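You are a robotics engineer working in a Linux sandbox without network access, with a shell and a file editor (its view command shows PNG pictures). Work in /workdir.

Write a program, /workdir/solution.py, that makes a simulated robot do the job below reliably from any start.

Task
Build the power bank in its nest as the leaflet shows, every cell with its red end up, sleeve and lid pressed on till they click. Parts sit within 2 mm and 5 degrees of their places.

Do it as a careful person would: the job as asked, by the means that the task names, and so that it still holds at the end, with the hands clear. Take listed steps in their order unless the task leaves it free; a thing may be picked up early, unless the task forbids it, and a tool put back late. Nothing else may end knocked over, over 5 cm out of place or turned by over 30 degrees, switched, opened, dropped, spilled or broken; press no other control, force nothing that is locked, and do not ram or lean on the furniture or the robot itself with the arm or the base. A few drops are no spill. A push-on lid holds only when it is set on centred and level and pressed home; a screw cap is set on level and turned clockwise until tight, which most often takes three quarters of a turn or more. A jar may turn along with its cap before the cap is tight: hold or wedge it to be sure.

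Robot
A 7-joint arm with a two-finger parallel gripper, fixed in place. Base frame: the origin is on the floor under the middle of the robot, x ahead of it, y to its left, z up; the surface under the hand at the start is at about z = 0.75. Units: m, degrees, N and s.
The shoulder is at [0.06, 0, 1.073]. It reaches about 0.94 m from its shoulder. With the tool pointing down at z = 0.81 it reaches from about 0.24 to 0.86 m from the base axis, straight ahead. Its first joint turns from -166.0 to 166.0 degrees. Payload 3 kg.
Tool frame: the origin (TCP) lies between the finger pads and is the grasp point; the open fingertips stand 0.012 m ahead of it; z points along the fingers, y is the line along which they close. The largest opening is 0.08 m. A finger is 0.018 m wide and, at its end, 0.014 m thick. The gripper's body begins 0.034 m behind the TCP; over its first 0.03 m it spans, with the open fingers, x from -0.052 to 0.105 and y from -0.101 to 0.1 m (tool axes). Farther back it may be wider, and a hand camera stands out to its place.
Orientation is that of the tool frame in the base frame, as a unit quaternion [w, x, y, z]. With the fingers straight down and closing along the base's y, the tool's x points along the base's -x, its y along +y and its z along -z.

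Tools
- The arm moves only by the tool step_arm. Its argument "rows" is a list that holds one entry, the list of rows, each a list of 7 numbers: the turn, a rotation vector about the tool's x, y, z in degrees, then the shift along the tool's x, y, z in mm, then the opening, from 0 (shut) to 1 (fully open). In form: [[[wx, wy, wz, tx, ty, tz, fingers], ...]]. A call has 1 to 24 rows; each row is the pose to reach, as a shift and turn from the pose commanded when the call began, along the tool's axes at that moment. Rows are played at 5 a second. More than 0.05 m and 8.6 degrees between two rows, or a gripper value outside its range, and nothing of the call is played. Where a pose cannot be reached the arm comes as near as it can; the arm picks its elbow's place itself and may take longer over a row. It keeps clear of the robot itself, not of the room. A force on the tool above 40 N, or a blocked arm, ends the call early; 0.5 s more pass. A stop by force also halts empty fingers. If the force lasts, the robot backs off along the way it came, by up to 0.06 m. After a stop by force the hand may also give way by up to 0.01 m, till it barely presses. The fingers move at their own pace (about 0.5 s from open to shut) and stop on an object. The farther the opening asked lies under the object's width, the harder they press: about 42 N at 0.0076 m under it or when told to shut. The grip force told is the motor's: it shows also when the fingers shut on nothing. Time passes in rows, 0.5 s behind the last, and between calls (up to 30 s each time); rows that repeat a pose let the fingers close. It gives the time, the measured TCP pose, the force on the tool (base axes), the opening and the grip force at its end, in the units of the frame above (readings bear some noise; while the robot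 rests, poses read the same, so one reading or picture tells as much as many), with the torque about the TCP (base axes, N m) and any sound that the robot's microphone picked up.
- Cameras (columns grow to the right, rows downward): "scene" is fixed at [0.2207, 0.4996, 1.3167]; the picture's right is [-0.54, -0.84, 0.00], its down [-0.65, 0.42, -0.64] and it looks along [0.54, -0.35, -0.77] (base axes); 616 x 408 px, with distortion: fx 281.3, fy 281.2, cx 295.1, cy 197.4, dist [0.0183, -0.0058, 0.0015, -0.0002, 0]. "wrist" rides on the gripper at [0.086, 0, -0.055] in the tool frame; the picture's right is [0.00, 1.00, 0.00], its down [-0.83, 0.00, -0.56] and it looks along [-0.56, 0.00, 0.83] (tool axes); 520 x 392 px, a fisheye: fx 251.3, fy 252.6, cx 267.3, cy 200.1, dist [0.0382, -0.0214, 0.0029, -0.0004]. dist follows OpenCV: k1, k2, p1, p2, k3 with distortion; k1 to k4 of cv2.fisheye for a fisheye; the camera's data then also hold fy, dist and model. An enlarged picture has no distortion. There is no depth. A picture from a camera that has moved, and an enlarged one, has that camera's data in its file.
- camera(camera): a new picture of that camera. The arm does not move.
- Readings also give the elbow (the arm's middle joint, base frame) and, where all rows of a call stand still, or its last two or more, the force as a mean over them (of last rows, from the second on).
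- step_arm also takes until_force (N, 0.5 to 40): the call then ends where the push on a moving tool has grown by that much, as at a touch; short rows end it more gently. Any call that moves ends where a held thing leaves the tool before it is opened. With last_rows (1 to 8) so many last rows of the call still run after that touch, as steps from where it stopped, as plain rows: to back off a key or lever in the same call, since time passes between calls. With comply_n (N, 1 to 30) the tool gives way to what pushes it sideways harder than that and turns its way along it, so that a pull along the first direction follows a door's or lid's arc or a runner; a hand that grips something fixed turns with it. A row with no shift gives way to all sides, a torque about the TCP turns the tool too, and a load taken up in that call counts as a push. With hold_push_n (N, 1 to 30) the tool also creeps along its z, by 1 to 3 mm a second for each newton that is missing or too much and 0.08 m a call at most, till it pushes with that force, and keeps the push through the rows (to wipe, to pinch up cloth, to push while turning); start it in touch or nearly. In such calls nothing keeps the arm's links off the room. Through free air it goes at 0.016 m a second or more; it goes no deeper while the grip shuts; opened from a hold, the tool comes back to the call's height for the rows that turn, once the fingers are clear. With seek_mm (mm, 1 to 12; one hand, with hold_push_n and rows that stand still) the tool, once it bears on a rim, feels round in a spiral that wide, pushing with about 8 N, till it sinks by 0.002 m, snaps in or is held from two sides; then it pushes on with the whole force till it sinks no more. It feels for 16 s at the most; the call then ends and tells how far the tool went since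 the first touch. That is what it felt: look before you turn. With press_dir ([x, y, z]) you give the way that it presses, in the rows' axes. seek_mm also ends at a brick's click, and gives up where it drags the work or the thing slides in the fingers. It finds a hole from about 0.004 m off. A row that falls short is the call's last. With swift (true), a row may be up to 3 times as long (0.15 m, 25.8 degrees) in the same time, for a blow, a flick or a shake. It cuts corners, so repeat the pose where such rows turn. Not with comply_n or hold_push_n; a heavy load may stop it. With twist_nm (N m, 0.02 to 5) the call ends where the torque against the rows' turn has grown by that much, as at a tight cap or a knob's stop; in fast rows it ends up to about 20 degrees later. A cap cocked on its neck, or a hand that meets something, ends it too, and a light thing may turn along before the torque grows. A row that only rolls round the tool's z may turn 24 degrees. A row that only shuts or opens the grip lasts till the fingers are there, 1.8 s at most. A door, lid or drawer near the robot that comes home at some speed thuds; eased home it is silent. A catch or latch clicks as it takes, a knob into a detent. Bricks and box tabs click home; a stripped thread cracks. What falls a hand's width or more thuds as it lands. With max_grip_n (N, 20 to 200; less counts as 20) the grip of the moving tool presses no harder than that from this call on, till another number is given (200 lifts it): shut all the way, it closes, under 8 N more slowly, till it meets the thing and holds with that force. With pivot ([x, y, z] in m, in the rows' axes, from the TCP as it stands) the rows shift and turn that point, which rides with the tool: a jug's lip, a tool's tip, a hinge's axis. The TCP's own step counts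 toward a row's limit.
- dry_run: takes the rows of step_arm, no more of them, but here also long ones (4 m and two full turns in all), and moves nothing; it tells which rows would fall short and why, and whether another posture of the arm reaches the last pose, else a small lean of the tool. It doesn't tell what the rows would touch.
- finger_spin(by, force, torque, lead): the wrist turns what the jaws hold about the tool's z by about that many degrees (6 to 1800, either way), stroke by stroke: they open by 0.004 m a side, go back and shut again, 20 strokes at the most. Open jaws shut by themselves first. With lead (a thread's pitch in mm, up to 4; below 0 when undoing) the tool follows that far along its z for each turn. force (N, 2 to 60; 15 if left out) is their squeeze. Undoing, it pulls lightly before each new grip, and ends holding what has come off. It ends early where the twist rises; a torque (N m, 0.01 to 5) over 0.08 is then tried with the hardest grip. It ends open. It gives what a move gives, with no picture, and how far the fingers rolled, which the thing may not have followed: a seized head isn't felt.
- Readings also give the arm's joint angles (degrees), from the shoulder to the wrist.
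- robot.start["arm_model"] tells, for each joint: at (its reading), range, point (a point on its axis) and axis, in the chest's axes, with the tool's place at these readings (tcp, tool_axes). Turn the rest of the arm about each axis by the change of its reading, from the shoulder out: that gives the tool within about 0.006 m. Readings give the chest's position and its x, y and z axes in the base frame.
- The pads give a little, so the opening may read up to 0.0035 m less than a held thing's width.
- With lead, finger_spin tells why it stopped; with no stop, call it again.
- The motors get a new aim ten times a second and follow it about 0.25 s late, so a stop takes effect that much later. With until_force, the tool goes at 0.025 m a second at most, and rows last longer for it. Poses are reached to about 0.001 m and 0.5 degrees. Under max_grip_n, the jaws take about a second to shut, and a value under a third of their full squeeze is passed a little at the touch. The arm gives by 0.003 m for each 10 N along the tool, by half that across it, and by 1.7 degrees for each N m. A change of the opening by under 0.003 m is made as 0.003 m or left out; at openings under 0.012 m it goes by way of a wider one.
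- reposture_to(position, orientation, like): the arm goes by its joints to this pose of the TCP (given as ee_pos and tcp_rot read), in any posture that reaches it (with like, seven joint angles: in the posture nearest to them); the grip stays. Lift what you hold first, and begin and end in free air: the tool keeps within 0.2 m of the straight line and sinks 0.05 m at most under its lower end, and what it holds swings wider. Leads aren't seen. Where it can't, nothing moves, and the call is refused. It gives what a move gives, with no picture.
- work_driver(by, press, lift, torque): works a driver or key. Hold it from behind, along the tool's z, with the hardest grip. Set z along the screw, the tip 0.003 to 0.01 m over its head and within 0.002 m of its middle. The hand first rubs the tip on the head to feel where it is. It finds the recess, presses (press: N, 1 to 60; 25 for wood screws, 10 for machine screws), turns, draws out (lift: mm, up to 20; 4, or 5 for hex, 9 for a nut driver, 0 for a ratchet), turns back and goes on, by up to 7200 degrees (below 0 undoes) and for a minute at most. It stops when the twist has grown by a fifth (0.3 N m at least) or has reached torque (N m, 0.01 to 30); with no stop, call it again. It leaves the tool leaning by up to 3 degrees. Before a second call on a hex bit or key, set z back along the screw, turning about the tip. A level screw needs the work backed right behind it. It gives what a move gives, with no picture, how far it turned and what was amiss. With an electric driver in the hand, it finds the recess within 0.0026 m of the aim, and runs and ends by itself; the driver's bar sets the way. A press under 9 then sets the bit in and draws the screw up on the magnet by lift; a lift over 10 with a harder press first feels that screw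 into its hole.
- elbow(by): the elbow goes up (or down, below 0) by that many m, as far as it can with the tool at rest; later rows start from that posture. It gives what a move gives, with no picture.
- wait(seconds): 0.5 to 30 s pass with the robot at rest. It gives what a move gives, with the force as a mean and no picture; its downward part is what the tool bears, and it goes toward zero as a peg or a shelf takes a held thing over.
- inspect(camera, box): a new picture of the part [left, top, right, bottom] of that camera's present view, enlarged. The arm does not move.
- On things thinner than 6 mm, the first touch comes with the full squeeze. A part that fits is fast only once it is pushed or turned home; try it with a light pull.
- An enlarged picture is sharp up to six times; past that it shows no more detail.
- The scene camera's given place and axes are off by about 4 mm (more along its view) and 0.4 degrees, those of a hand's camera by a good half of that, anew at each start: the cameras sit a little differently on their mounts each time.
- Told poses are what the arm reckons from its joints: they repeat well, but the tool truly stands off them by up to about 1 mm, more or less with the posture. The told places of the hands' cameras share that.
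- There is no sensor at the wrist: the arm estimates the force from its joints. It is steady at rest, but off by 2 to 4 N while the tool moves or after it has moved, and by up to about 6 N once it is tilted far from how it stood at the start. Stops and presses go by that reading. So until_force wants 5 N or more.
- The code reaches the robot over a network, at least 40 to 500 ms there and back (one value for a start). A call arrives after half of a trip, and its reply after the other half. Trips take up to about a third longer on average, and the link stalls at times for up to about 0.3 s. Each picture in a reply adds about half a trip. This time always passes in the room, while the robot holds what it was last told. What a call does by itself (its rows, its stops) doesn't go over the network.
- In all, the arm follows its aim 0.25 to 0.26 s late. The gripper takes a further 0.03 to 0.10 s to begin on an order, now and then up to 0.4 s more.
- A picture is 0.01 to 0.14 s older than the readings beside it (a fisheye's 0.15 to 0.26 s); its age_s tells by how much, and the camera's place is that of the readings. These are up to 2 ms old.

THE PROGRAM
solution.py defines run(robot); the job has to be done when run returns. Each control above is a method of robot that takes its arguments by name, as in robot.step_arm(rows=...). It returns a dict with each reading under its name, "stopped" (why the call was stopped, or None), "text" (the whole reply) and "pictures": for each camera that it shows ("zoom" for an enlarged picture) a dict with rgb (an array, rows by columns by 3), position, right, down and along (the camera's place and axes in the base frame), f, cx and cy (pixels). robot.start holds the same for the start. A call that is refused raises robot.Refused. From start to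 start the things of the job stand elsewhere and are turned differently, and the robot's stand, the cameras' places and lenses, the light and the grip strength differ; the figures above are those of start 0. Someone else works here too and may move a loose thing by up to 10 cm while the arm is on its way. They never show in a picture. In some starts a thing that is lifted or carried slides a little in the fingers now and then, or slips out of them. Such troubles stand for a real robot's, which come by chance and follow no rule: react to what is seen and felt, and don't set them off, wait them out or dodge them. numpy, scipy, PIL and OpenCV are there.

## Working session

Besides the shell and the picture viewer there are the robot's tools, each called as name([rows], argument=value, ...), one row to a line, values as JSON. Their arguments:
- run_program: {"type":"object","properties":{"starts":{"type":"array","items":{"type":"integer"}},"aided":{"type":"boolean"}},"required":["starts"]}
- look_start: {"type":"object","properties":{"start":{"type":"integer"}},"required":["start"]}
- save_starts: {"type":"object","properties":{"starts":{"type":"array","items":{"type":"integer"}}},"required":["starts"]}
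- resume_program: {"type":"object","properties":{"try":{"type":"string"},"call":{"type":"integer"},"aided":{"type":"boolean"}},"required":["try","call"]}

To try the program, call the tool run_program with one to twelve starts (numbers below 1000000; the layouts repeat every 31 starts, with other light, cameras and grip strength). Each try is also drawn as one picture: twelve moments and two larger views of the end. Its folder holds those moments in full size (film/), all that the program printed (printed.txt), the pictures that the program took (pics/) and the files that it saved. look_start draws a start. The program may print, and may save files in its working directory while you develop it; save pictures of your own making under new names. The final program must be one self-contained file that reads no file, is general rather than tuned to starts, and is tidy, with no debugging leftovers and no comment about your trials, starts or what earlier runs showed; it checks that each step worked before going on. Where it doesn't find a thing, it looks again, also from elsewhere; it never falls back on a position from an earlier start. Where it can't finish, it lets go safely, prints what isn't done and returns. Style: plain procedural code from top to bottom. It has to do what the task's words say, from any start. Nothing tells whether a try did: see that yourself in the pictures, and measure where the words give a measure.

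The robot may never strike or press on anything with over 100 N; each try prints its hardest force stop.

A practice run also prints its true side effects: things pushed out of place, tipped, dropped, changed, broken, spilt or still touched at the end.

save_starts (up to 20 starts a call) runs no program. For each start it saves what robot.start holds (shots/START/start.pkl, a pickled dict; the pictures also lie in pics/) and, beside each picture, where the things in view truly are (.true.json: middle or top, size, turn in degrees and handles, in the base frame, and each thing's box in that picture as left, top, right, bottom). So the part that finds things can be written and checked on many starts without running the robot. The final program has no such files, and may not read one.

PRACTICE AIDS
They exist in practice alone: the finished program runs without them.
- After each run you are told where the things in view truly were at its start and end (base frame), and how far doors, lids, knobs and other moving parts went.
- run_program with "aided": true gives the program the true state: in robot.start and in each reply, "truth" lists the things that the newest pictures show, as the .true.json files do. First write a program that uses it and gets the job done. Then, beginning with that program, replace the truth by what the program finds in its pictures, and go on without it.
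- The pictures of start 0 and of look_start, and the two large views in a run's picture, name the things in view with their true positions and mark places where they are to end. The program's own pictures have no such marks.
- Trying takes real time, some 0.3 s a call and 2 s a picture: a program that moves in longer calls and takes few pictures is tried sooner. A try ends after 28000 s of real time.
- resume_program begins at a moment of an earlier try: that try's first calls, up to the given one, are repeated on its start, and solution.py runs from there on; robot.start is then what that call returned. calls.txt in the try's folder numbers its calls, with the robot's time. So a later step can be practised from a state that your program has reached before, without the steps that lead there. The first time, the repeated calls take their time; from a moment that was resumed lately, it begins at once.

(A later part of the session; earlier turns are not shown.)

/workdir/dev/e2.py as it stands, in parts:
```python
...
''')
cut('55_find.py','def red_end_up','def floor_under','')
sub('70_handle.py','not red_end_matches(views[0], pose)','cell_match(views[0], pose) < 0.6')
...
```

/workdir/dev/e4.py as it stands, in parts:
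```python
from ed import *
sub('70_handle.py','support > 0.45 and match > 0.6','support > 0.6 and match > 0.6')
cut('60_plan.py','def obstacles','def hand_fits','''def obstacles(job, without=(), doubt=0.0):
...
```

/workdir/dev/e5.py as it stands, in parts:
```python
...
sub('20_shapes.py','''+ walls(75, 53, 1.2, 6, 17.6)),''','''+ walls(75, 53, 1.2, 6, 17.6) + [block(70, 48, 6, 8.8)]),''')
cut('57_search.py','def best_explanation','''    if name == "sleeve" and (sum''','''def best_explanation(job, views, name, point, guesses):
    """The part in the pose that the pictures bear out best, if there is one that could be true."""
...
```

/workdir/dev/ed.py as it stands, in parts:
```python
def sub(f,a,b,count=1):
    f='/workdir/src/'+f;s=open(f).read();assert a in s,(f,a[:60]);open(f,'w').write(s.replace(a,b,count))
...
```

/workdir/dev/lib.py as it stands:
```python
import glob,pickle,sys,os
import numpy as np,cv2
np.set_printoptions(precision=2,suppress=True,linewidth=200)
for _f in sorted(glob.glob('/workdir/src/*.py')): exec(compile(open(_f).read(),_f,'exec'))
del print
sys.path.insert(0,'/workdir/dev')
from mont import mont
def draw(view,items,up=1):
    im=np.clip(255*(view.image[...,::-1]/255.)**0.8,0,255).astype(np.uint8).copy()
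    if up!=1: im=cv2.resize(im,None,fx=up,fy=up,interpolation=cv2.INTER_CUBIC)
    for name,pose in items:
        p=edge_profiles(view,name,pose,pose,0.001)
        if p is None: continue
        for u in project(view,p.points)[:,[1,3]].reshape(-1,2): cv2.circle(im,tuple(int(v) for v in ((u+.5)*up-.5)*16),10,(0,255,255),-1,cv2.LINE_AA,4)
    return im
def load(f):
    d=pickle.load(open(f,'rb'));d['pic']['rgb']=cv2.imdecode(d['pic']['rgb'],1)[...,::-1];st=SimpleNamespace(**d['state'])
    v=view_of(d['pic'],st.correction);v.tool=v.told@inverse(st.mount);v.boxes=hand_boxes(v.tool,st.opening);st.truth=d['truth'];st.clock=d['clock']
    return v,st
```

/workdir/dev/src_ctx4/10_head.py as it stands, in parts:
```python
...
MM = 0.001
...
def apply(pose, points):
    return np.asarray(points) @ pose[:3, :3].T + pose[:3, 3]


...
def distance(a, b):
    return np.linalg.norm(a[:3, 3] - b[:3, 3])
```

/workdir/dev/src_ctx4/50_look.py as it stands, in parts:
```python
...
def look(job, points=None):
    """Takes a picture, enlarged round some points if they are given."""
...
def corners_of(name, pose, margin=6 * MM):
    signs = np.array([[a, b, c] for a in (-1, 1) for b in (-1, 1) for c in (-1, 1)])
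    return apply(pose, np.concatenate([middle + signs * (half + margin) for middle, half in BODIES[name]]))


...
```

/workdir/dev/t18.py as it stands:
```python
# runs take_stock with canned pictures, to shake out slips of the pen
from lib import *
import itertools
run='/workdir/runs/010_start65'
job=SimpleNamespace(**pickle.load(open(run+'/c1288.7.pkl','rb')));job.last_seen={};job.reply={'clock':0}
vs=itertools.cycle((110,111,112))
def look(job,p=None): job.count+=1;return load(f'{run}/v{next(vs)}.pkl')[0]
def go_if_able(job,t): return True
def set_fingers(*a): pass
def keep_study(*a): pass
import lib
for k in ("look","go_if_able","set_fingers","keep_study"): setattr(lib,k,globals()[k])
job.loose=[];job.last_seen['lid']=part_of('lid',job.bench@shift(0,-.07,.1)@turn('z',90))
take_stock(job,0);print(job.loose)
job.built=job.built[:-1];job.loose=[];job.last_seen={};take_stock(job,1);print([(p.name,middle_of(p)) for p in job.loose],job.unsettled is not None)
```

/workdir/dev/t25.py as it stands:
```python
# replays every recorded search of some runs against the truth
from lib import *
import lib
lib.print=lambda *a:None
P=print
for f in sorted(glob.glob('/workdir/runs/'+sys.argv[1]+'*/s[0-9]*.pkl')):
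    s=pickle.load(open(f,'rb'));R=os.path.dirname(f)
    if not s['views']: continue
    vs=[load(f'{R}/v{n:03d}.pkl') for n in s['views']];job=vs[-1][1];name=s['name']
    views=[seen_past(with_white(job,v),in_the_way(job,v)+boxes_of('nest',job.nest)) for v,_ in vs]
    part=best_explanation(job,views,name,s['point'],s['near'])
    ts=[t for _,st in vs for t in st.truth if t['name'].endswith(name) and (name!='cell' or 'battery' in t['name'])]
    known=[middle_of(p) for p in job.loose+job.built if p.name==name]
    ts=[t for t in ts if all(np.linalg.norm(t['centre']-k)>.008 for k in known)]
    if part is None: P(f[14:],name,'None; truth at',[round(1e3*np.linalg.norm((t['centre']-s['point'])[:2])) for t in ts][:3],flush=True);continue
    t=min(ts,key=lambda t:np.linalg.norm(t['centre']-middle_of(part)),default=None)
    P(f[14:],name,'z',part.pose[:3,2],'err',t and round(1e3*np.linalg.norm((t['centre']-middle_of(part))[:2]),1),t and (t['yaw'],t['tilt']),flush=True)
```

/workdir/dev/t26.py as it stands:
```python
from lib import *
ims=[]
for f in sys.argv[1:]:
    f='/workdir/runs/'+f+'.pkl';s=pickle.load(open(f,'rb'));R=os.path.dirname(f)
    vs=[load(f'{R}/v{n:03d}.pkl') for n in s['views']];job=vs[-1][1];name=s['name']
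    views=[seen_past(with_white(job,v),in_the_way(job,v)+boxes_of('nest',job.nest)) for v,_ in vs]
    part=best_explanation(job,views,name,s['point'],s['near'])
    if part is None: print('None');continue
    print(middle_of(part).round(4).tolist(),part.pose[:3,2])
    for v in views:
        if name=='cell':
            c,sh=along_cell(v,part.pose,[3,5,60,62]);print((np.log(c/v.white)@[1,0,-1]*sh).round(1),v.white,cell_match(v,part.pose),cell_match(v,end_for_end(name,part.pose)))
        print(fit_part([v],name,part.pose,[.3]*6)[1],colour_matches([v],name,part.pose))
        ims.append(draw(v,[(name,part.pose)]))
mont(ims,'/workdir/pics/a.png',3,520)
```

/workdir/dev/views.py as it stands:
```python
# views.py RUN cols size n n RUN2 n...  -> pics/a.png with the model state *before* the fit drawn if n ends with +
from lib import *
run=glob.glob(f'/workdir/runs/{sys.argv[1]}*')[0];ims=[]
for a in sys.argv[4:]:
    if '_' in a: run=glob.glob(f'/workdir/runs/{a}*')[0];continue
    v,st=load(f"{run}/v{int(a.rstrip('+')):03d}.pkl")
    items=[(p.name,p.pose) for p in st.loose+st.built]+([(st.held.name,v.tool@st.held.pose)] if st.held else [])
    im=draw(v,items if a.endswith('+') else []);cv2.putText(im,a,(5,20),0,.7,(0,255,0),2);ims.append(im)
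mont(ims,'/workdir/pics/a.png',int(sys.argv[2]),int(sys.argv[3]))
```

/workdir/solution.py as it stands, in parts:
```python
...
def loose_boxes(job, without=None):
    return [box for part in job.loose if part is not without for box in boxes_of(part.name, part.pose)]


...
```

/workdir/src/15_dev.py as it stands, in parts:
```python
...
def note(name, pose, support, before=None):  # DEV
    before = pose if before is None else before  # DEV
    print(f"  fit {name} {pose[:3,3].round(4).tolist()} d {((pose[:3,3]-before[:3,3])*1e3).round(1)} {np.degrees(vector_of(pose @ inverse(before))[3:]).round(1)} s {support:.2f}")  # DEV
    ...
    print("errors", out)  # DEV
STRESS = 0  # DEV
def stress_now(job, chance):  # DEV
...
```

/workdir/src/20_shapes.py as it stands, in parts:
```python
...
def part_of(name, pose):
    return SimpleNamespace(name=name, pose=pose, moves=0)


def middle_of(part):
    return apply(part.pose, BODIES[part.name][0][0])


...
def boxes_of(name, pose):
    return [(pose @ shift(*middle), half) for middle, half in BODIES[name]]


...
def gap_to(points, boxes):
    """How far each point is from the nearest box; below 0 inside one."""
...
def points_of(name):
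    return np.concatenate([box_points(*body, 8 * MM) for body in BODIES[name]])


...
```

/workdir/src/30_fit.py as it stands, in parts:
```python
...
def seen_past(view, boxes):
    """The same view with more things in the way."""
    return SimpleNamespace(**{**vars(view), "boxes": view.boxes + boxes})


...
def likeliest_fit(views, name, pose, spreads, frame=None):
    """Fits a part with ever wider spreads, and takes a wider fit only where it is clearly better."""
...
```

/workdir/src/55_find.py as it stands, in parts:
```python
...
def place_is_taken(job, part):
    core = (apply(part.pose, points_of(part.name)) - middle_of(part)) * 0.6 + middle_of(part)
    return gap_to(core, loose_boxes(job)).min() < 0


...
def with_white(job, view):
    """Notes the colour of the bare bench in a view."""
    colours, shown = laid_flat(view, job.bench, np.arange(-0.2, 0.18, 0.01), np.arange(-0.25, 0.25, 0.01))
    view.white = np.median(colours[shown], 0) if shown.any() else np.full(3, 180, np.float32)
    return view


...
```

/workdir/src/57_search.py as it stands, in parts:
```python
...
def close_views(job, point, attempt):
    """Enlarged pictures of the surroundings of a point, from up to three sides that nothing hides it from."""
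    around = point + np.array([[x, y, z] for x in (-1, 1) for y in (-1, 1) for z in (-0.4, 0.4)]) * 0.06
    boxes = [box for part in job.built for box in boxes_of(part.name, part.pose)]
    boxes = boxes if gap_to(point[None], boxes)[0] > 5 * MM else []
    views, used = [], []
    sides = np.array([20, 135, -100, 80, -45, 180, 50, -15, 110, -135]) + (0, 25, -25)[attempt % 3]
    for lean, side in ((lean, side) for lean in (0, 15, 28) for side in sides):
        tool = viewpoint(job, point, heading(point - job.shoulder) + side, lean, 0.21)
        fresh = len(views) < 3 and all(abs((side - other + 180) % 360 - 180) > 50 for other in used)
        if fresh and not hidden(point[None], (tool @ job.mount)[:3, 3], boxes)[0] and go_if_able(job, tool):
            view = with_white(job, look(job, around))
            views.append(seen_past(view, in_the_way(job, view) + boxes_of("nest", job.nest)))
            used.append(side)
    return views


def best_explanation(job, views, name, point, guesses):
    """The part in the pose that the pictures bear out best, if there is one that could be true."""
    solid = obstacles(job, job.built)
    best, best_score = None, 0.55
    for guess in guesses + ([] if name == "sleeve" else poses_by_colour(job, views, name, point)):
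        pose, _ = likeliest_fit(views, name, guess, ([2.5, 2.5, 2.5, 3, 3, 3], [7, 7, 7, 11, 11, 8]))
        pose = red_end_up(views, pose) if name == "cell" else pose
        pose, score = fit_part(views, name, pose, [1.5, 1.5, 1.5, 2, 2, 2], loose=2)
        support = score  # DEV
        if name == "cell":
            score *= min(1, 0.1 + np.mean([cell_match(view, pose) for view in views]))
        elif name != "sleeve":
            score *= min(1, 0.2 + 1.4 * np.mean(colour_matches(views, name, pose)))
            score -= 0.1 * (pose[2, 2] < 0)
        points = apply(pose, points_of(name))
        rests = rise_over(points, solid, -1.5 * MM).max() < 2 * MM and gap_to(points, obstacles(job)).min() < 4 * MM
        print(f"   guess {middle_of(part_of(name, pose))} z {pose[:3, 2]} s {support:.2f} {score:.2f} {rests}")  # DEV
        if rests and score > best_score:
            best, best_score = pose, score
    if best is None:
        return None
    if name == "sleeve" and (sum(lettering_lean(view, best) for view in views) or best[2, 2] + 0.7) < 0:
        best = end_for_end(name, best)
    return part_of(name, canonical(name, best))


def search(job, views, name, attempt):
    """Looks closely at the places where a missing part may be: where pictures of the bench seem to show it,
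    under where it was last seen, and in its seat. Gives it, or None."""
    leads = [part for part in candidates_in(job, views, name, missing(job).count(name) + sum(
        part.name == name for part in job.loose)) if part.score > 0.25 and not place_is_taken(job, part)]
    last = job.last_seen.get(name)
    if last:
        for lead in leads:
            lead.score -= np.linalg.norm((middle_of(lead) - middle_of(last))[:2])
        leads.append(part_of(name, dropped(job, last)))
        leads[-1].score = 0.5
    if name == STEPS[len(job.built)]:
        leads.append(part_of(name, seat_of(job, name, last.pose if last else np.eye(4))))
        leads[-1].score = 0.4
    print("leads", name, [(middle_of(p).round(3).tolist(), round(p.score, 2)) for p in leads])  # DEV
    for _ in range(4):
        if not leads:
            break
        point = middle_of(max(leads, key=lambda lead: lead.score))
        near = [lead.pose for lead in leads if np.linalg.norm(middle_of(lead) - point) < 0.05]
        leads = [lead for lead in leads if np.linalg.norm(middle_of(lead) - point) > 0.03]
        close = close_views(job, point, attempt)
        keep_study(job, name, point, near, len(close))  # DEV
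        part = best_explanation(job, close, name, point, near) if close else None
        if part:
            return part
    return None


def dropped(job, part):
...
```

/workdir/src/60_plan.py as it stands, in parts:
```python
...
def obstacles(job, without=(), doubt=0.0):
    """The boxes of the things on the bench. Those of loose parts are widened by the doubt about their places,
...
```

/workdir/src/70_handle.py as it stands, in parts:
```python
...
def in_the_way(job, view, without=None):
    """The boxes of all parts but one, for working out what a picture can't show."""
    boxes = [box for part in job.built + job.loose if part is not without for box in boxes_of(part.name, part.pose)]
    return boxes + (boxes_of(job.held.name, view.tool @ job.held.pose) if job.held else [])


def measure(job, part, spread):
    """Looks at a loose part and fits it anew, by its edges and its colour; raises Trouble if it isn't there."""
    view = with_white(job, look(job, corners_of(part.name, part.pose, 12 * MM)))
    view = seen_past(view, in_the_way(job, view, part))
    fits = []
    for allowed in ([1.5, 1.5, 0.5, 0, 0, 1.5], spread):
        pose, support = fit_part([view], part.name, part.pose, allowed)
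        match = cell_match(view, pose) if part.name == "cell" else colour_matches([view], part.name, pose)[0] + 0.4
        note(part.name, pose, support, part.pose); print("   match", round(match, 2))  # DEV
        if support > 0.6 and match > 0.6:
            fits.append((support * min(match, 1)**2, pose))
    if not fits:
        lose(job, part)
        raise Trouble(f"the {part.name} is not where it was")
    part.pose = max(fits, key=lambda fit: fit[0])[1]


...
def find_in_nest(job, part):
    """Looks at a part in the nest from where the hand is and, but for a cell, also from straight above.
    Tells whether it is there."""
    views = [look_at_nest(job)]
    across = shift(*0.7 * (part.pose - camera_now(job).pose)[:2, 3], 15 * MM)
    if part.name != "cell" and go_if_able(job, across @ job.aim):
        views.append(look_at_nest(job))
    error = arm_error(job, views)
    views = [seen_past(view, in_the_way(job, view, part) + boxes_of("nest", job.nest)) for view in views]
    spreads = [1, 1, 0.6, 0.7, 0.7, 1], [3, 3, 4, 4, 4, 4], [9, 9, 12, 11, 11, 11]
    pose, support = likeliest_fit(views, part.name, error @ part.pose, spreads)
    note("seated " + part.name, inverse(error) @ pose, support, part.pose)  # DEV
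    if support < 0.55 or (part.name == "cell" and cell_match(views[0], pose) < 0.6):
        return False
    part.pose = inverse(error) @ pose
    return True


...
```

```bash
cd /workdir/dev; export OMP_NUM_THREADS=1 OPENBLAS_NUM_THREADS=1; python3 t26.py 012_start100/s046 | grep -v guess | head -1;  python3 t25.py 012 | grep -v "err [01]\.[0-9] " | grep -v start94; sleep 240; cat mock.txt | cut -c1-250
```

```text
[0.2569, 0.5571, 0.7936] [-0.007  0.017  1.   ]
012_start118/s010.pkl sleeve None; truth at [56, 56, 56]
012_start118/s013.pkl sleeve None; truth at [171, 171, 171]
012_start118/s080.pkl cell None; truth at [154, 154, 154]
012_start118/s092.pkl cell None; truth at [1, 1, 1]
012_start96/s011.pkl sleeve None; truth at [55, 55, 55]
012_start96/s014.pkl sleeve None; truth at [61, 61, 61]
012_start96/s017.pkl sleeve None; truth at [307, 307, 307]
012_start96/s065.pkl cell None; truth at [1, 1, 1]
012_start96/s080.pkl cell None; truth at [42, 73, 42]
0 57s pla>12^4 spa~6 spa>0^7 cel cel>0^5 cel cel>6^9 cel cel>12^9 cel~2 cel>12^9 cel cel>12^9 cel cel>11^9 cap~2>0^9 boa~4>0^10 sle sle sle>0^11 lid>1^11
1 52s boa~4 pla>12^4 spa>0^3 cel cel>0^5 cel cel>11^9 cel cel>12^9 cel cel>11^9 cel cel>11^9 cel~1 cel>11^9 cap>0^9 boa>0^10 sle~2 sle sle>0^11 lid>1^11
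2 55s cap pla>12^4 spa>0^3 cel cel>0^5 cel cel>5^9 cel cel>12^9 cel cel>5^9 cel cel>12^9 cel>12^9 cap>0^9 boa>0^10 sle sle sle>0^11 lid>1^11
3 54s boa~2 pla>12^4 spa~7 spa>0^3 cel cel>0^5 cel cel>6^9 cel cel>12^9 cel~2 cel>12^9 cel cel>12^9 cel>11^9 cap>0^9 boa>0^10 sle sle>0^11 lid>1^11
4 45s pla>12^4 spa~4>0^3 cel cel>0^5 cel cel>11^9 cel cel>12^9 cel cel>11^9 cel cel>12^9 cel>11^9 cap~2>0^9 boa~2>0^10 sle sle sle>0^11 lid>1^11
5 53s cap~8 lid~4 pla>12^4 spa>0^4 cel cel>0^5 cel cel>12^9 cel cel>12^9 cel cel>12^9 cel cel>12^9 cel>12^9 cap>0^9 boa>0^10 sle sle>0^11 lid>1^11
6 42s pla>12^4 spa>0^3 cel cel>0^5 cel cel>1^9 cel cel>12^9 cel cel>12^9 cel cel>12^9 cel cel>12^9 cap>0^9 boa>0^10 sle sle>0^11 lid>0^11
7 51s pla>12^4 spa>0^3 cel cel>0^8 cel cel>1^9 cel cel>12^9 cel cel>12^9 cel cel>12^9 cel>12^9 cap>0^9 boa~4>0^10 sle sle sle>0^11 lid>1^11
8 58s boa~2 pla>12^4 spa~2>0^3 cel cel>0^5 cel cel>11^9 cel cel>5^9 cel cel>11^9 cel cel>8^9 cel cel>11^9 cap~2>0^9 boa>0^10 sle sle sle>0^11 lid>0^11
9 44s pla>12^4 spa>0^3 cel cel>0^7 cel cel>0^9 cel cel>12^9 cel cel>8^9 cel cel>12^9 cel>8^9 cap>0^9 boa>0^10 sle sle>0^11 lid>1^11
10 56s cap~4 pla>12^4 spa~7 spa~2>0^3 cel cel>0^5 cel cel>6^9 cel cel>12^9 cel~2 cel>12^9 cel cel>12^9 cel>11^9 cap>0^9 boa~1>0^10 sle sle>0^11 lid>1^11
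11 63s pla>12^4 spa~6 spa>0^3 cel cel>0^5 cel cel>11^9 cel cel>12^9 cel cel>5^9 cel cel>12^9 cel>5^9 cap>0^9 boa>0^10 sle sle sle>0^11 lid>1^11
12 43s pla>12^4 spa>0^3 cel cel>0^5 cel cel>11^9 cel cel>12^9 cel cel>5^9 cel cel>12^9 cel~1 cel>5^9 cap~1>0^9 boa~1>0^10 sle sle>0^11 lid>1^11
13 47s pla>12^4 spa>0^3 cel cel>0^7 cel cel>6^9 cel cel>12^9 cel cel>12^9 cel cel>12^9 cel>12^9 cap~4>0^9 boa>0^10 sle sle sle>0^11 lid>1^11
14 40s pla>12^4 spa~2>0^3 cel cel>0^5 cel cel>11^9 cel cel>12^9 cel cel>11^9 cel cel>12^9 cel>11^9 cap~3>0^10 boa>0^10 sle sle>0^11 lid>1^11
15 42s pla>12^4 spa~1>0^3 cel cel>0^5 cel cel>11^9 cel cel>12^9 cel cel>11^9 cel cel>12^9 cel cel>11^9 cap~2>0^9 boa~1>0^10 sle sle>0^11 lid>0^11
16 40s pla>12^4 spa>0^3 cel cel>0^7 cel cel>11^9 cel cel>12^9 cel cel>11^9 cel cel>12^9 cel cel>11^9 cap>0^9 boa>0^10 sle sle>0^11 lid>1^11
```

```bash
cd /workdir/dev; export OMP_NUM_THREADS=1 OPENBLAS_NUM_THREADS=1; python3 t26.py 012_start118/s092 012_start96/s065 2>&1 | head -24; python3 views.py 012_start118 3 450 90+ 91+ 92+ 012_start96 63+ 64+ 65+
```

```text
   guess [0.696 0.062 0.764] z [ 0.418 -0.897 -0.142] s 0.99 0.99 False
   guess [0.695 0.062 0.764] z [ 0.439 -0.893 -0.095] s 0.79 0.79 False
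   guess [0.696 0.063 0.765] z [ 0.418 -0.897 -0.144] s 1.00 1.00 False
   guess [0.696 0.063 0.764] z [ 0.418 -0.897 -0.144] s 1.00 1.00 False
   guess [0.696 0.062 0.764] z [ 0.418 -0.897 -0.144] s 0.98 0.98 False
   guess [0.696 0.063 0.765] z [ 0.419 -0.896 -0.146] s 0.97 0.97 False
   guess [0.696 0.063 0.765] z [ 0.418 -0.897 -0.144] s 1.00 1.00 False
   guess [0.696 0.063 0.764] z [ 0.418 -0.897 -0.144] s 1.00 1.00 False
None
   guess [0.479 0.178 0.759] z [-0.995  0.098 -0.01 ] s 0.91 0.91 False
   guess [0.486 0.177 0.759] z [ 0.995 -0.098  0.009] s 0.84 0.57 False
   guess [0.479 0.178 0.759] z [-0.995  0.098 -0.01 ] s 0.91 0.91 False
   guess [0.486 0.177 0.759] z [ 0.995 -0.098  0.008] s 0.85 0.57 False
   guess [0.486 0.177 0.759] z [ 0.995 -0.098  0.008] s 0.85 0.57 False
   guess [0.486 0.177 0.759] z [ 0.995 -0.098  0.008] s 0.83 0.56 False
   guess [0.479 0.178 0.759] z [-0.995  0.098 -0.01 ] s 0.88 0.88 False
None
Traceback (most recent call last):
  File "/workdir/dev/t26.py", line 15, in <module>
    mont(ims,'/workdir/pics/a.png',3,520)
    ~~~~^^^^^^^^^^^^^^^^^^^^^^^^^^^^^^^^^
  File "/workdir/dev/mont.py", line 10, in mont
    h=max(i.shape[0] for i in ims); w=max(i.shape[1] for i in ims)
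ValueError: max() iterable argument is empty
```

View /workdir/pics/a.png

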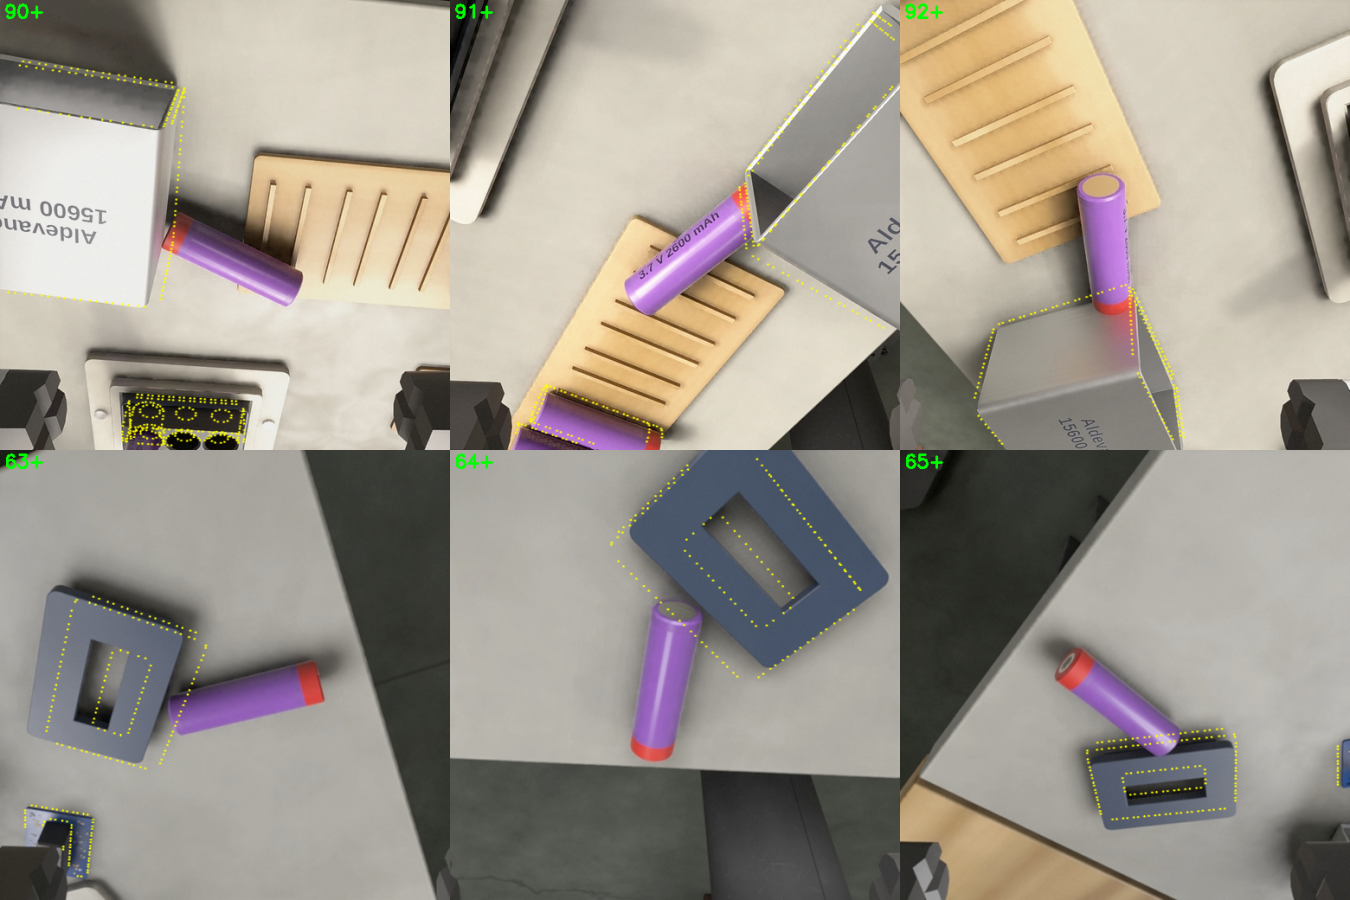

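```bash
cd /workdir/dev; export OMP_NUM_THREADS=1 OPENBLAS_NUM_THREADS=1; cat > e6.py <<'E'
from ed import *
sub('57_search.py','''    solid = obstacles(job, job.built)
''','''    solid, views = obstacles(job, job.built + job.loose), [among_parts(job, view) for view in views]
''')
sub('57_search.py','''            view = with_white(job, look(job, around))
            views.append(seen_past(view, in_the_way(job, view) + boxes_of("nest", job.nest)))
''','''            views.append(with_white(job, look(job, around)))
''')
sub('57_search.py','''gap_to(points, obstacles(job)).min() < 4 * MM''','''gap_to(points, obstacles(job)).min() < 5 * MM''')
sub('57_search.py','''        if part:
            return part
    return None
''','''        if part:
            refit_neighbours(job, close, part)
            return part
    return None
''')
sub('57_search.py','def search(','''def refit_neighbours(job, views, part):
    """Fits the loose parts beside a part anew, since it may have pushed them as it fell."""
    for other in job.loose:
        if gap_to(apply(part.pose, points_of(part.name)), boxes_of(other.name, other.pose)).min() < 25 * MM:
            past = [seen_past(among_parts(job, view, other), boxes_of(part.name, part.pose)) for view in views]
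            pose, support = likeliest_fit(past, other.name, other.pose, ([2, 2, 0.5, 0, 0, 2], [10, 10, 0.5, 0, 0, 10]))
            note("neighbour " + other.name, pose, support, other.pose)  # DEV
            if support > 0.7:
                other.pose = pose


def search(''')
sub('70_handle.py','''def measure(job, part, spread):''','''def among_parts(job, view, without=None):
    """The same view with the nest and all parts but one in the way."""
    return seen_past(view, in_the_way(job, view, without) + boxes_of("nest", job.nest))


def measure(job, part, spread):''')
sub('70_handle.py','''    view = with_white(job, look(job, corners_of(part.name, part.pose, 12 * MM)))
    view = seen_past(view, in_the_way(job, view, part))
''','''    view = among_parts(job, with_white(job, look(job, corners_of(part.name, part.pose, 12 * MM))), part)
''')
sub('70_handle.py','''views = [seen_past(view, in_the_way(job, view, part) + boxes_of("nest", job.nest)) for view in views]''','''views = [among_parts(job, view, part) for view in views]''')
E
python3 e6.py; sed -i "s/views=\[seen_past(with_white(job,v),in_the_way(job,v)+boxes_of('nest',job.nest)) for v,_ in vs\]/views=[with_white(job,v) for v,_ in vs]/" t25.py t26.py
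python3 - <<'E'
s=open('/workdir/dev/t25.py').read()
s=s.replace("    t=min(ts,key","    lib.note=lambda n,p,s,b:P('     ',n,round(s,2),round(distance(p,b)*1e3,1),'err',min([round(1e3*np.linalg.norm((t['centre']-middle_of(part_of(n[10:],p)))[:2]),1) for _,st in vs for t in st.truth],default=None));refit_neighbours(job,views,part)\n    t=min(ts,key")
open('/workdir/dev/t25.py','w').write(s)
E
python3 t25.py 012 | grep -v "z .* err [01]\.[0-9] " | grep -v start94; tail -14 mock.txt | cut -c1-250
```

```text
      neighbour cell 0.83 2.6 err 0.2
      neighbour sleeve 0.97 0.5 err 0.3
      neighbour board 0.92 2.6 err 0.6
      neighbour lid 0.77 0.4 err 0.2
012_start118/s010.pkl sleeve None; truth at [56, 56, 56]
012_start118/s013.pkl sleeve None; truth at [171, 171, 171]
      neighbour board 0.93 4.2 err 1.4
      neighbour cell 0.83 3.8 err 0.4
      neighbour cell 0.9 5.7 err 0.7
012_start118/s080.pkl cell z [-0.707 -0.707  0.005] err 179.8 (65.0, 90)
      neighbour board 0.94 6.5 err 1.3
      neighbour sleeve 0.96 2.1 err 0.7
      neighbour lid 0.76 4.9 err 0.6
      neighbour board 0.88 6.7 err 0.4
      neighbour lid 0.81 4.7 err 0.5
      neighbour board 0.9 6.7 err 0.4
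      neighbour board 0.91 10.2 err 0.8
      neighbour cell 0.98 0.5 err 1.7
      neighbour cell 0.95 0.5 err 1.9
      neighbour cell 0.94 0.4 err 1.7
      neighbour cell 0.96 0.4 err 1.6
      neighbour cell 0.95 0.5 err 2.0
      neighbour cell 0.8 0.4 err 1.7
      neighbour cell 0.96 1.8 err 0.2
      neighbour cell 0.96 1.7 err 0.3
      neighbour sleeve 0.94 8.8 err 0.7
      neighbour sleeve 0.88 9.4 err 0.5
      neighbour cell 0.91 2.6 err 0.7
012_start96/s011.pkl sleeve None; truth at [55, 55, 55]
012_start96/s014.pkl sleeve None; truth at [61, 61, 61]
012_start96/s017.pkl sleeve None; truth at [307, 307, 307]
      neighbour cap 0.95 2.1 err 1.6
      neighbour cell 0.92 1.6 err 1.1
      neighbour cell 0.92 3.0 err 1.4
      neighbour lid 0.86 9.1 err 1.4
012_start96/s080.pkl cell None; truth at [42, 73, 42]
      neighbour cell 0.95 3.0 err 0.1
      neighbour board 0.92 3.4 err 0.6
      neighbour board 0.93 3.0 err 0.6
      neighbour cap 0.97 0.5 err 0.6
      neighbour board 0.94 3.0 err 0.4
      neighbour cap 0.98 0.6 err 0.5
      neighbour board 0.93 3.1 err 0.3
      neighbour cap 0.94 0.6 err 0.7
      neighbour board 0.91 3.2 err 0.8
      neighbour cap 0.98 0.5 err 0.6
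      neighbour board 0.93 3.5 err 0.5
      neighbour cap 0.98 0.5 err 0.7
7 51s pla>12^4 spa>0^3 cel cel>0^8 cel cel>1^9 cel cel>12^9 cel cel>12^9 cel cel>12^9 cel>12^9 cap>0^9 boa~4>0^10 sle sle sle>0^11 lid>1^11
8 58s boa~2 pla>12^4 spa~2>0^3 cel cel>0^5 cel cel>11^9 cel cel>5^9 cel cel>11^9 cel cel>8^9 cel cel>11^9 cap~2>0^9 boa>0^10 sle sle sle>0^11 lid>0^11
9 44s pla>12^4 spa>0^3 cel cel>0^7 cel cel>0^9 cel cel>12^9 cel cel>8^9 cel cel>12^9 cel>8^9 cap>0^9 boa>0^10 sle sle>0^11 lid>1^11
10 56s cap~4 pla>12^4 spa~7 spa~2>0^3 cel cel>0^5 cel cel>6^9 cel cel>12^9 cel~2 cel>12^9 cel cel>12^9 cel>11^9 cap>0^9 boa~1>0^10 sle sle>0^11 lid>1^11
11 63s pla>12^4 spa~6 spa>0^3 cel cel>0^5 cel cel>11^9 cel cel>12^9 cel cel>5^9 cel cel>12^9 cel>5^9 cap>0^9 boa>0^10 sle sle sle>0^11 lid>1^11
12 43s pla>12^4 spa>0^3 cel cel>0^5 cel cel>11^9 cel cel>12^9 cel cel>5^9 cel cel>12^9 cel~1 cel>5^9 cap~1>0^9 boa~1>0^10 sle sle>0^11 lid>1^11
13 47s pla>12^4 spa>0^3 cel cel>0^7 cel cel>6^9 cel cel>12^9 cel cel>12^9 cel cel>12^9 cel>12^9 cap~4>0^9 boa>0^10 sle sle sle>0^11 lid>1^11
14 40s pla>12^4 spa~2>0^3 cel cel>0^5 cel cel>11^9 cel cel>12^9 cel cel>11^9 cel cel>12^9 cel>11^9 cap~3>0^10 boa>0^10 sle sle>0^11 lid>1^11
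15 42s pla>12^4 spa~1>0^3 cel cel>0^5 cel cel>11^9 cel cel>12^9 cel cel>11^9 cel cel>12^9 cel cel>11^9 cap~2>0^9 boa~1>0^10 sle sle>0^11 lid>0^11
16 40s pla>12^4 spa>0^3 cel cel>0^7 cel cel>11^9 cel cel>12^9 cel cel>11^9 cel cel>12^9 cel cel>11^9 cap>0^9 boa>0^10 sle sle>0^11 lid>1^11
17 42s pla>12^4 spa>0^3 cel cel>0^5 cel cel>1^9 cel cel>12^9 cel cel>12^9 cel cel>12^9 cel>12^9 cap>0^9 boa>0^10 sle sle>0^11 lid>1^11
18 47s pla>12^4 spa~2>0^3 cel cel>0^7 cel cel>5^9 cel~5 cel>12^9 cel cel>5^9 cel cel>12^9 cel cel>5^9 cap>0^9 boa>0^10 sle sle>0^11 lid>1^11
19 45s pla>12^4 spa~1>0^3 cel cel>0^5 cel cel>11^9 cel cel>12^9 cel cel>11^9 cel cel>12^9 cel cel>11^9 cap>0^9 boa~1>0^10 sle sle>0^11 lid>0^11
20 48s pla>12^4 spa~2>0^3 cel cel>0^6 cel cel>11^9 cel cel>6^9 cel cel>12^9 cel cel>6^9 cel SHORT cel>12^9 cap~2>0^9 boa>0^10 sle~2 sle sle>0^11 lid>1^11
```

```bash
cd /workdir/dev; export OMP_NUM_THREADS=1 OPENBLAS_NUM_THREADS=1; cat > e7.py <<'E'
from ed import *
sub('55_find.py','''    return gap_to(core, loose_boxes(job)).min() < 0
''','''    twins = [box for other in job.built if other.name == part.name for box in boxes_of(other.name, other.pose)]
    return gap_to(core, loose_boxes(job) + twins).min() < 0
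''')
sub('57_search.py','if rests and score > best_score:','if rests and score > best_score and not place_is_taken(job, part_of(name, pose)):')
E
python3 e7.py;python3 t25.py 012 | grep -v "z .* err [01]\.[0-9] " | grep -v "neighb" ; python3 t18.py 2>&1 | tail -5 | cut -c1-200; ./build.sh; sed -i 's/^STRESS = 0/STRESS = 1/' ../solution.py
```

```text
012_start118/s010.pkl sleeve None; truth at [56, 56, 56]
012_start118/s013.pkl sleeve None; truth at [171, 171, 171]
012_start118/s080.pkl cell None; truth at [154, 154, 154]
012_start94/s099.pkl cell None; truth at [353, 353, 353]
012_start94/s102.pkl cell None; truth at [220, 220, 220]
012_start94/s105.pkl cell None; truth at [213, 213, 213]
012_start94/s111.pkl cell None; truth at [353, 353, 353]
012_start94/s114.pkl cell None; truth at [220, 220, 220]
012_start94/s120.pkl cell None; truth at [353, 353, 353]
012_start94/s123.pkl cell None; truth at [220, 220, 220]
012_start94/s129.pkl cell None; truth at [353, 353, 353]
012_start94/s132.pkl cell None; truth at [220, 220, 220]
012_start94/s138.pkl cell None; truth at [353, 353, 353]
012_start94/s141.pkl cell None; truth at [220, 220, 220]
012_start94/s147.pkl cell None; truth at [353, 353, 353]
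012_start94/s150.pkl cell None; truth at [220, 220, 220]
012_start96/s011.pkl sleeve None; truth at [55, 55, 55]
012_start96/s014.pkl sleeve None; truth at [61, 61, 61]
012_start96/s017.pkl sleeve None; truth at [307, 307, 307]
012_start96/s080.pkl cell None; truth at [42, 73, 42]
   guess [0.683 0.705 0.782] z [-0.087 -0.713  0.696] s 0.42 0.42 False
   guess [0.689 0.711 0.769] z [ 0.123  0.407 -0.905] s 0.37 0.27 False
   guess [0.717 0.707 0.773] z [ 0.233  0.462 -0.856] s 0.41 0.31 False
   guess [0.715 0.706 0.777] z [-0.246 -0.534  0.809] s 0.40 0.40 False
[] False
2137 solution.py
```

run_program(starts=[125,134], aided=true)

```text
start 125: the program crashed; ended at 91 s after 38 calls; force stops 0; side effects: none; picture: runs/013_start125/film.png
truly, at the start (base frame, m): contact plate middle [0.69, 0.45, 0.762], turned -90.0 degrees; cell spacer middle [0.841, 0.19, 0.76], turned 8.0 degrees; battery cell middle [0.575, 0.495, 0.763], turned -90.0 degrees; battery cell middle [0.575, 0.461, 0.763], turned -90.0 degrees; battery cell middle [0.575, 0.427, 0.763], turned -90.0 degrees; battery cell middle [0.575, 0.393, 0.763], turned -90.0 degrees; battery cell middle [0.575, 0.359, 0.763], turned -90.0 degrees; battery cell middle [0.575, 0.325, 0.763], turned -90.0 degrees; contact cap middle [0.714, 0.123, 0.756], turned -93.0 degrees; socket board middle [0.813, 0.396, 0.758], turned 168.0 degrees; metal sleeve middle [0.599, 0.201, 0.776], turned 45.0 degrees; power bank lid middle [0.658, 0.024, 0.755], turned -83.0 degrees
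truly, at the end (base frame, m): contact plate middle [0.69, 0.45, 0.762], turned -90.0 degrees; cell spacer middle [0.841, 0.19, 0.76], turned 8.0 degrees; battery cell middle [0.575, 0.495, 0.763], turned -90.0 degrees; battery cell middle [0.575, 0.461, 0.763], turned -90.0 degrees; battery cell middle [0.575, 0.427, 0.763], turned -90.0 degrees; battery cell middle [0.575, 0.393, 0.763], turned -90.0 degrees; battery cell middle [0.575, 0.359, 0.763], turned -90.0 degrees; battery cell middle [0.575, 0.325, 0.763], turned -90.0 degrees; contact cap middle [0.714, 0.123, 0.756], turned -93.0 degrees; socket board middle [0.813, 0.396, 0.758], turned 168.0 degrees; metal sleeve middle [0.599, 0.201, 0.776], turned 45.0 degrees; power bank lid middle [0.658, 0.024, 0.755], turned -83.0 degrees; power bank foot middle [0.715, 0.285, 0.762], turned -90.0 degrees; charger box middle [0.622, -0.143, 0.786], turned -83.0 degrees; charger box middle [0.56, -0.143, 0.786], turned -87.0 degrees; charger box middle [0.684, -0.143, 0.786], turned -86.0 degrees
Traceback (most recent call last):
  File "solution.py", line 2127, in run
    if missing(job):
       ^^^^^^^
UnboundLocalError: cannot access local variable 'missing' where it is not associated with a value

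start 134: the program crashed; ended at 84 s after 38 calls; force stops 0; side effects: none; picture: runs/013_start134/film.png
truly, at the start (base frame, m): contact plate middle [0.64, 0.5, 0.762], turned -90.0 degrees; cell spacer middle [0.701, 0.597, 0.76], turned -45.0 degrees; battery cell middle [0.525, 0.546, 0.763], turned -90.0 degrees; battery cell middle [0.525, 0.511, 0.763], turned -90.0 degrees; battery cell middle [0.525, 0.477, 0.763], turned -90.0 degrees; battery cell middle [0.525, 0.444, 0.763], turned -90.0 degrees; battery cell middle [0.525, 0.409, 0.763], turned -90.0 degrees; battery cell middle [0.525, 0.376, 0.763], turned -90.0 degrees; contact cap middle [0.662, 0.201, 0.756], turned -74.0 degrees; socket board middle [0.75, 0.427, 0.758], turned 37.0 degrees; metal sleeve middle [0.557, 0.204, 0.776], turned -108.0 degrees; power bank lid middle [0.553, 0.111, 0.755], turned -179.0 degrees
truly, at the end (base frame, m): battery cell middle [0.525, 0.546, 0.763], turned -90.0 degrees; battery cell middle [0.525, 0.511, 0.763], turned -90.0 degrees; battery cell middle [0.525, 0.477, 0.763], turned -90.0 degrees; battery cell middle [0.525, 0.444, 0.763], turned -90.0 degrees; battery cell middle [0.525, 0.409, 0.763], turned -90.0 degrees; battery cell middle [0.525, 0.376, 0.763], turned -90.0 degrees; contact cap middle [0.662, 0.201, 0.756], turned -74.0 degrees; socket board middle [0.75, 0.427, 0.758], turned 37.0 degrees; metal sleeve middle [0.557, 0.204, 0.776], turned -108.0 degrees; power bank lid middle [0.553, 0.111, 0.755], turned -179.0 degrees; power bank foot middle [0.665, 0.335, 0.762], turned -90.0 degrees; charger box middle [0.572, -0.093, 0.786], turned -83.0 degrees; charger box middle [0.51, -0.093, 0.786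], turned -87.0 degrees; charger box middle [0.634, -0.093, 0.786], turned -86.0 degrees; charger box middle [0.696, -0.093, 0.786], turned -93.0 degrees; charger box middle [0.758, -0.093, 0.786], turned -96.0 degrees
Traceback (most recent call last):
  File "solution.py", line 2127, in run
    if missing(job):
       ^^^^^^^
UnboundLocalError: cannot access local variable 'missing' where it is not associated with a value
```

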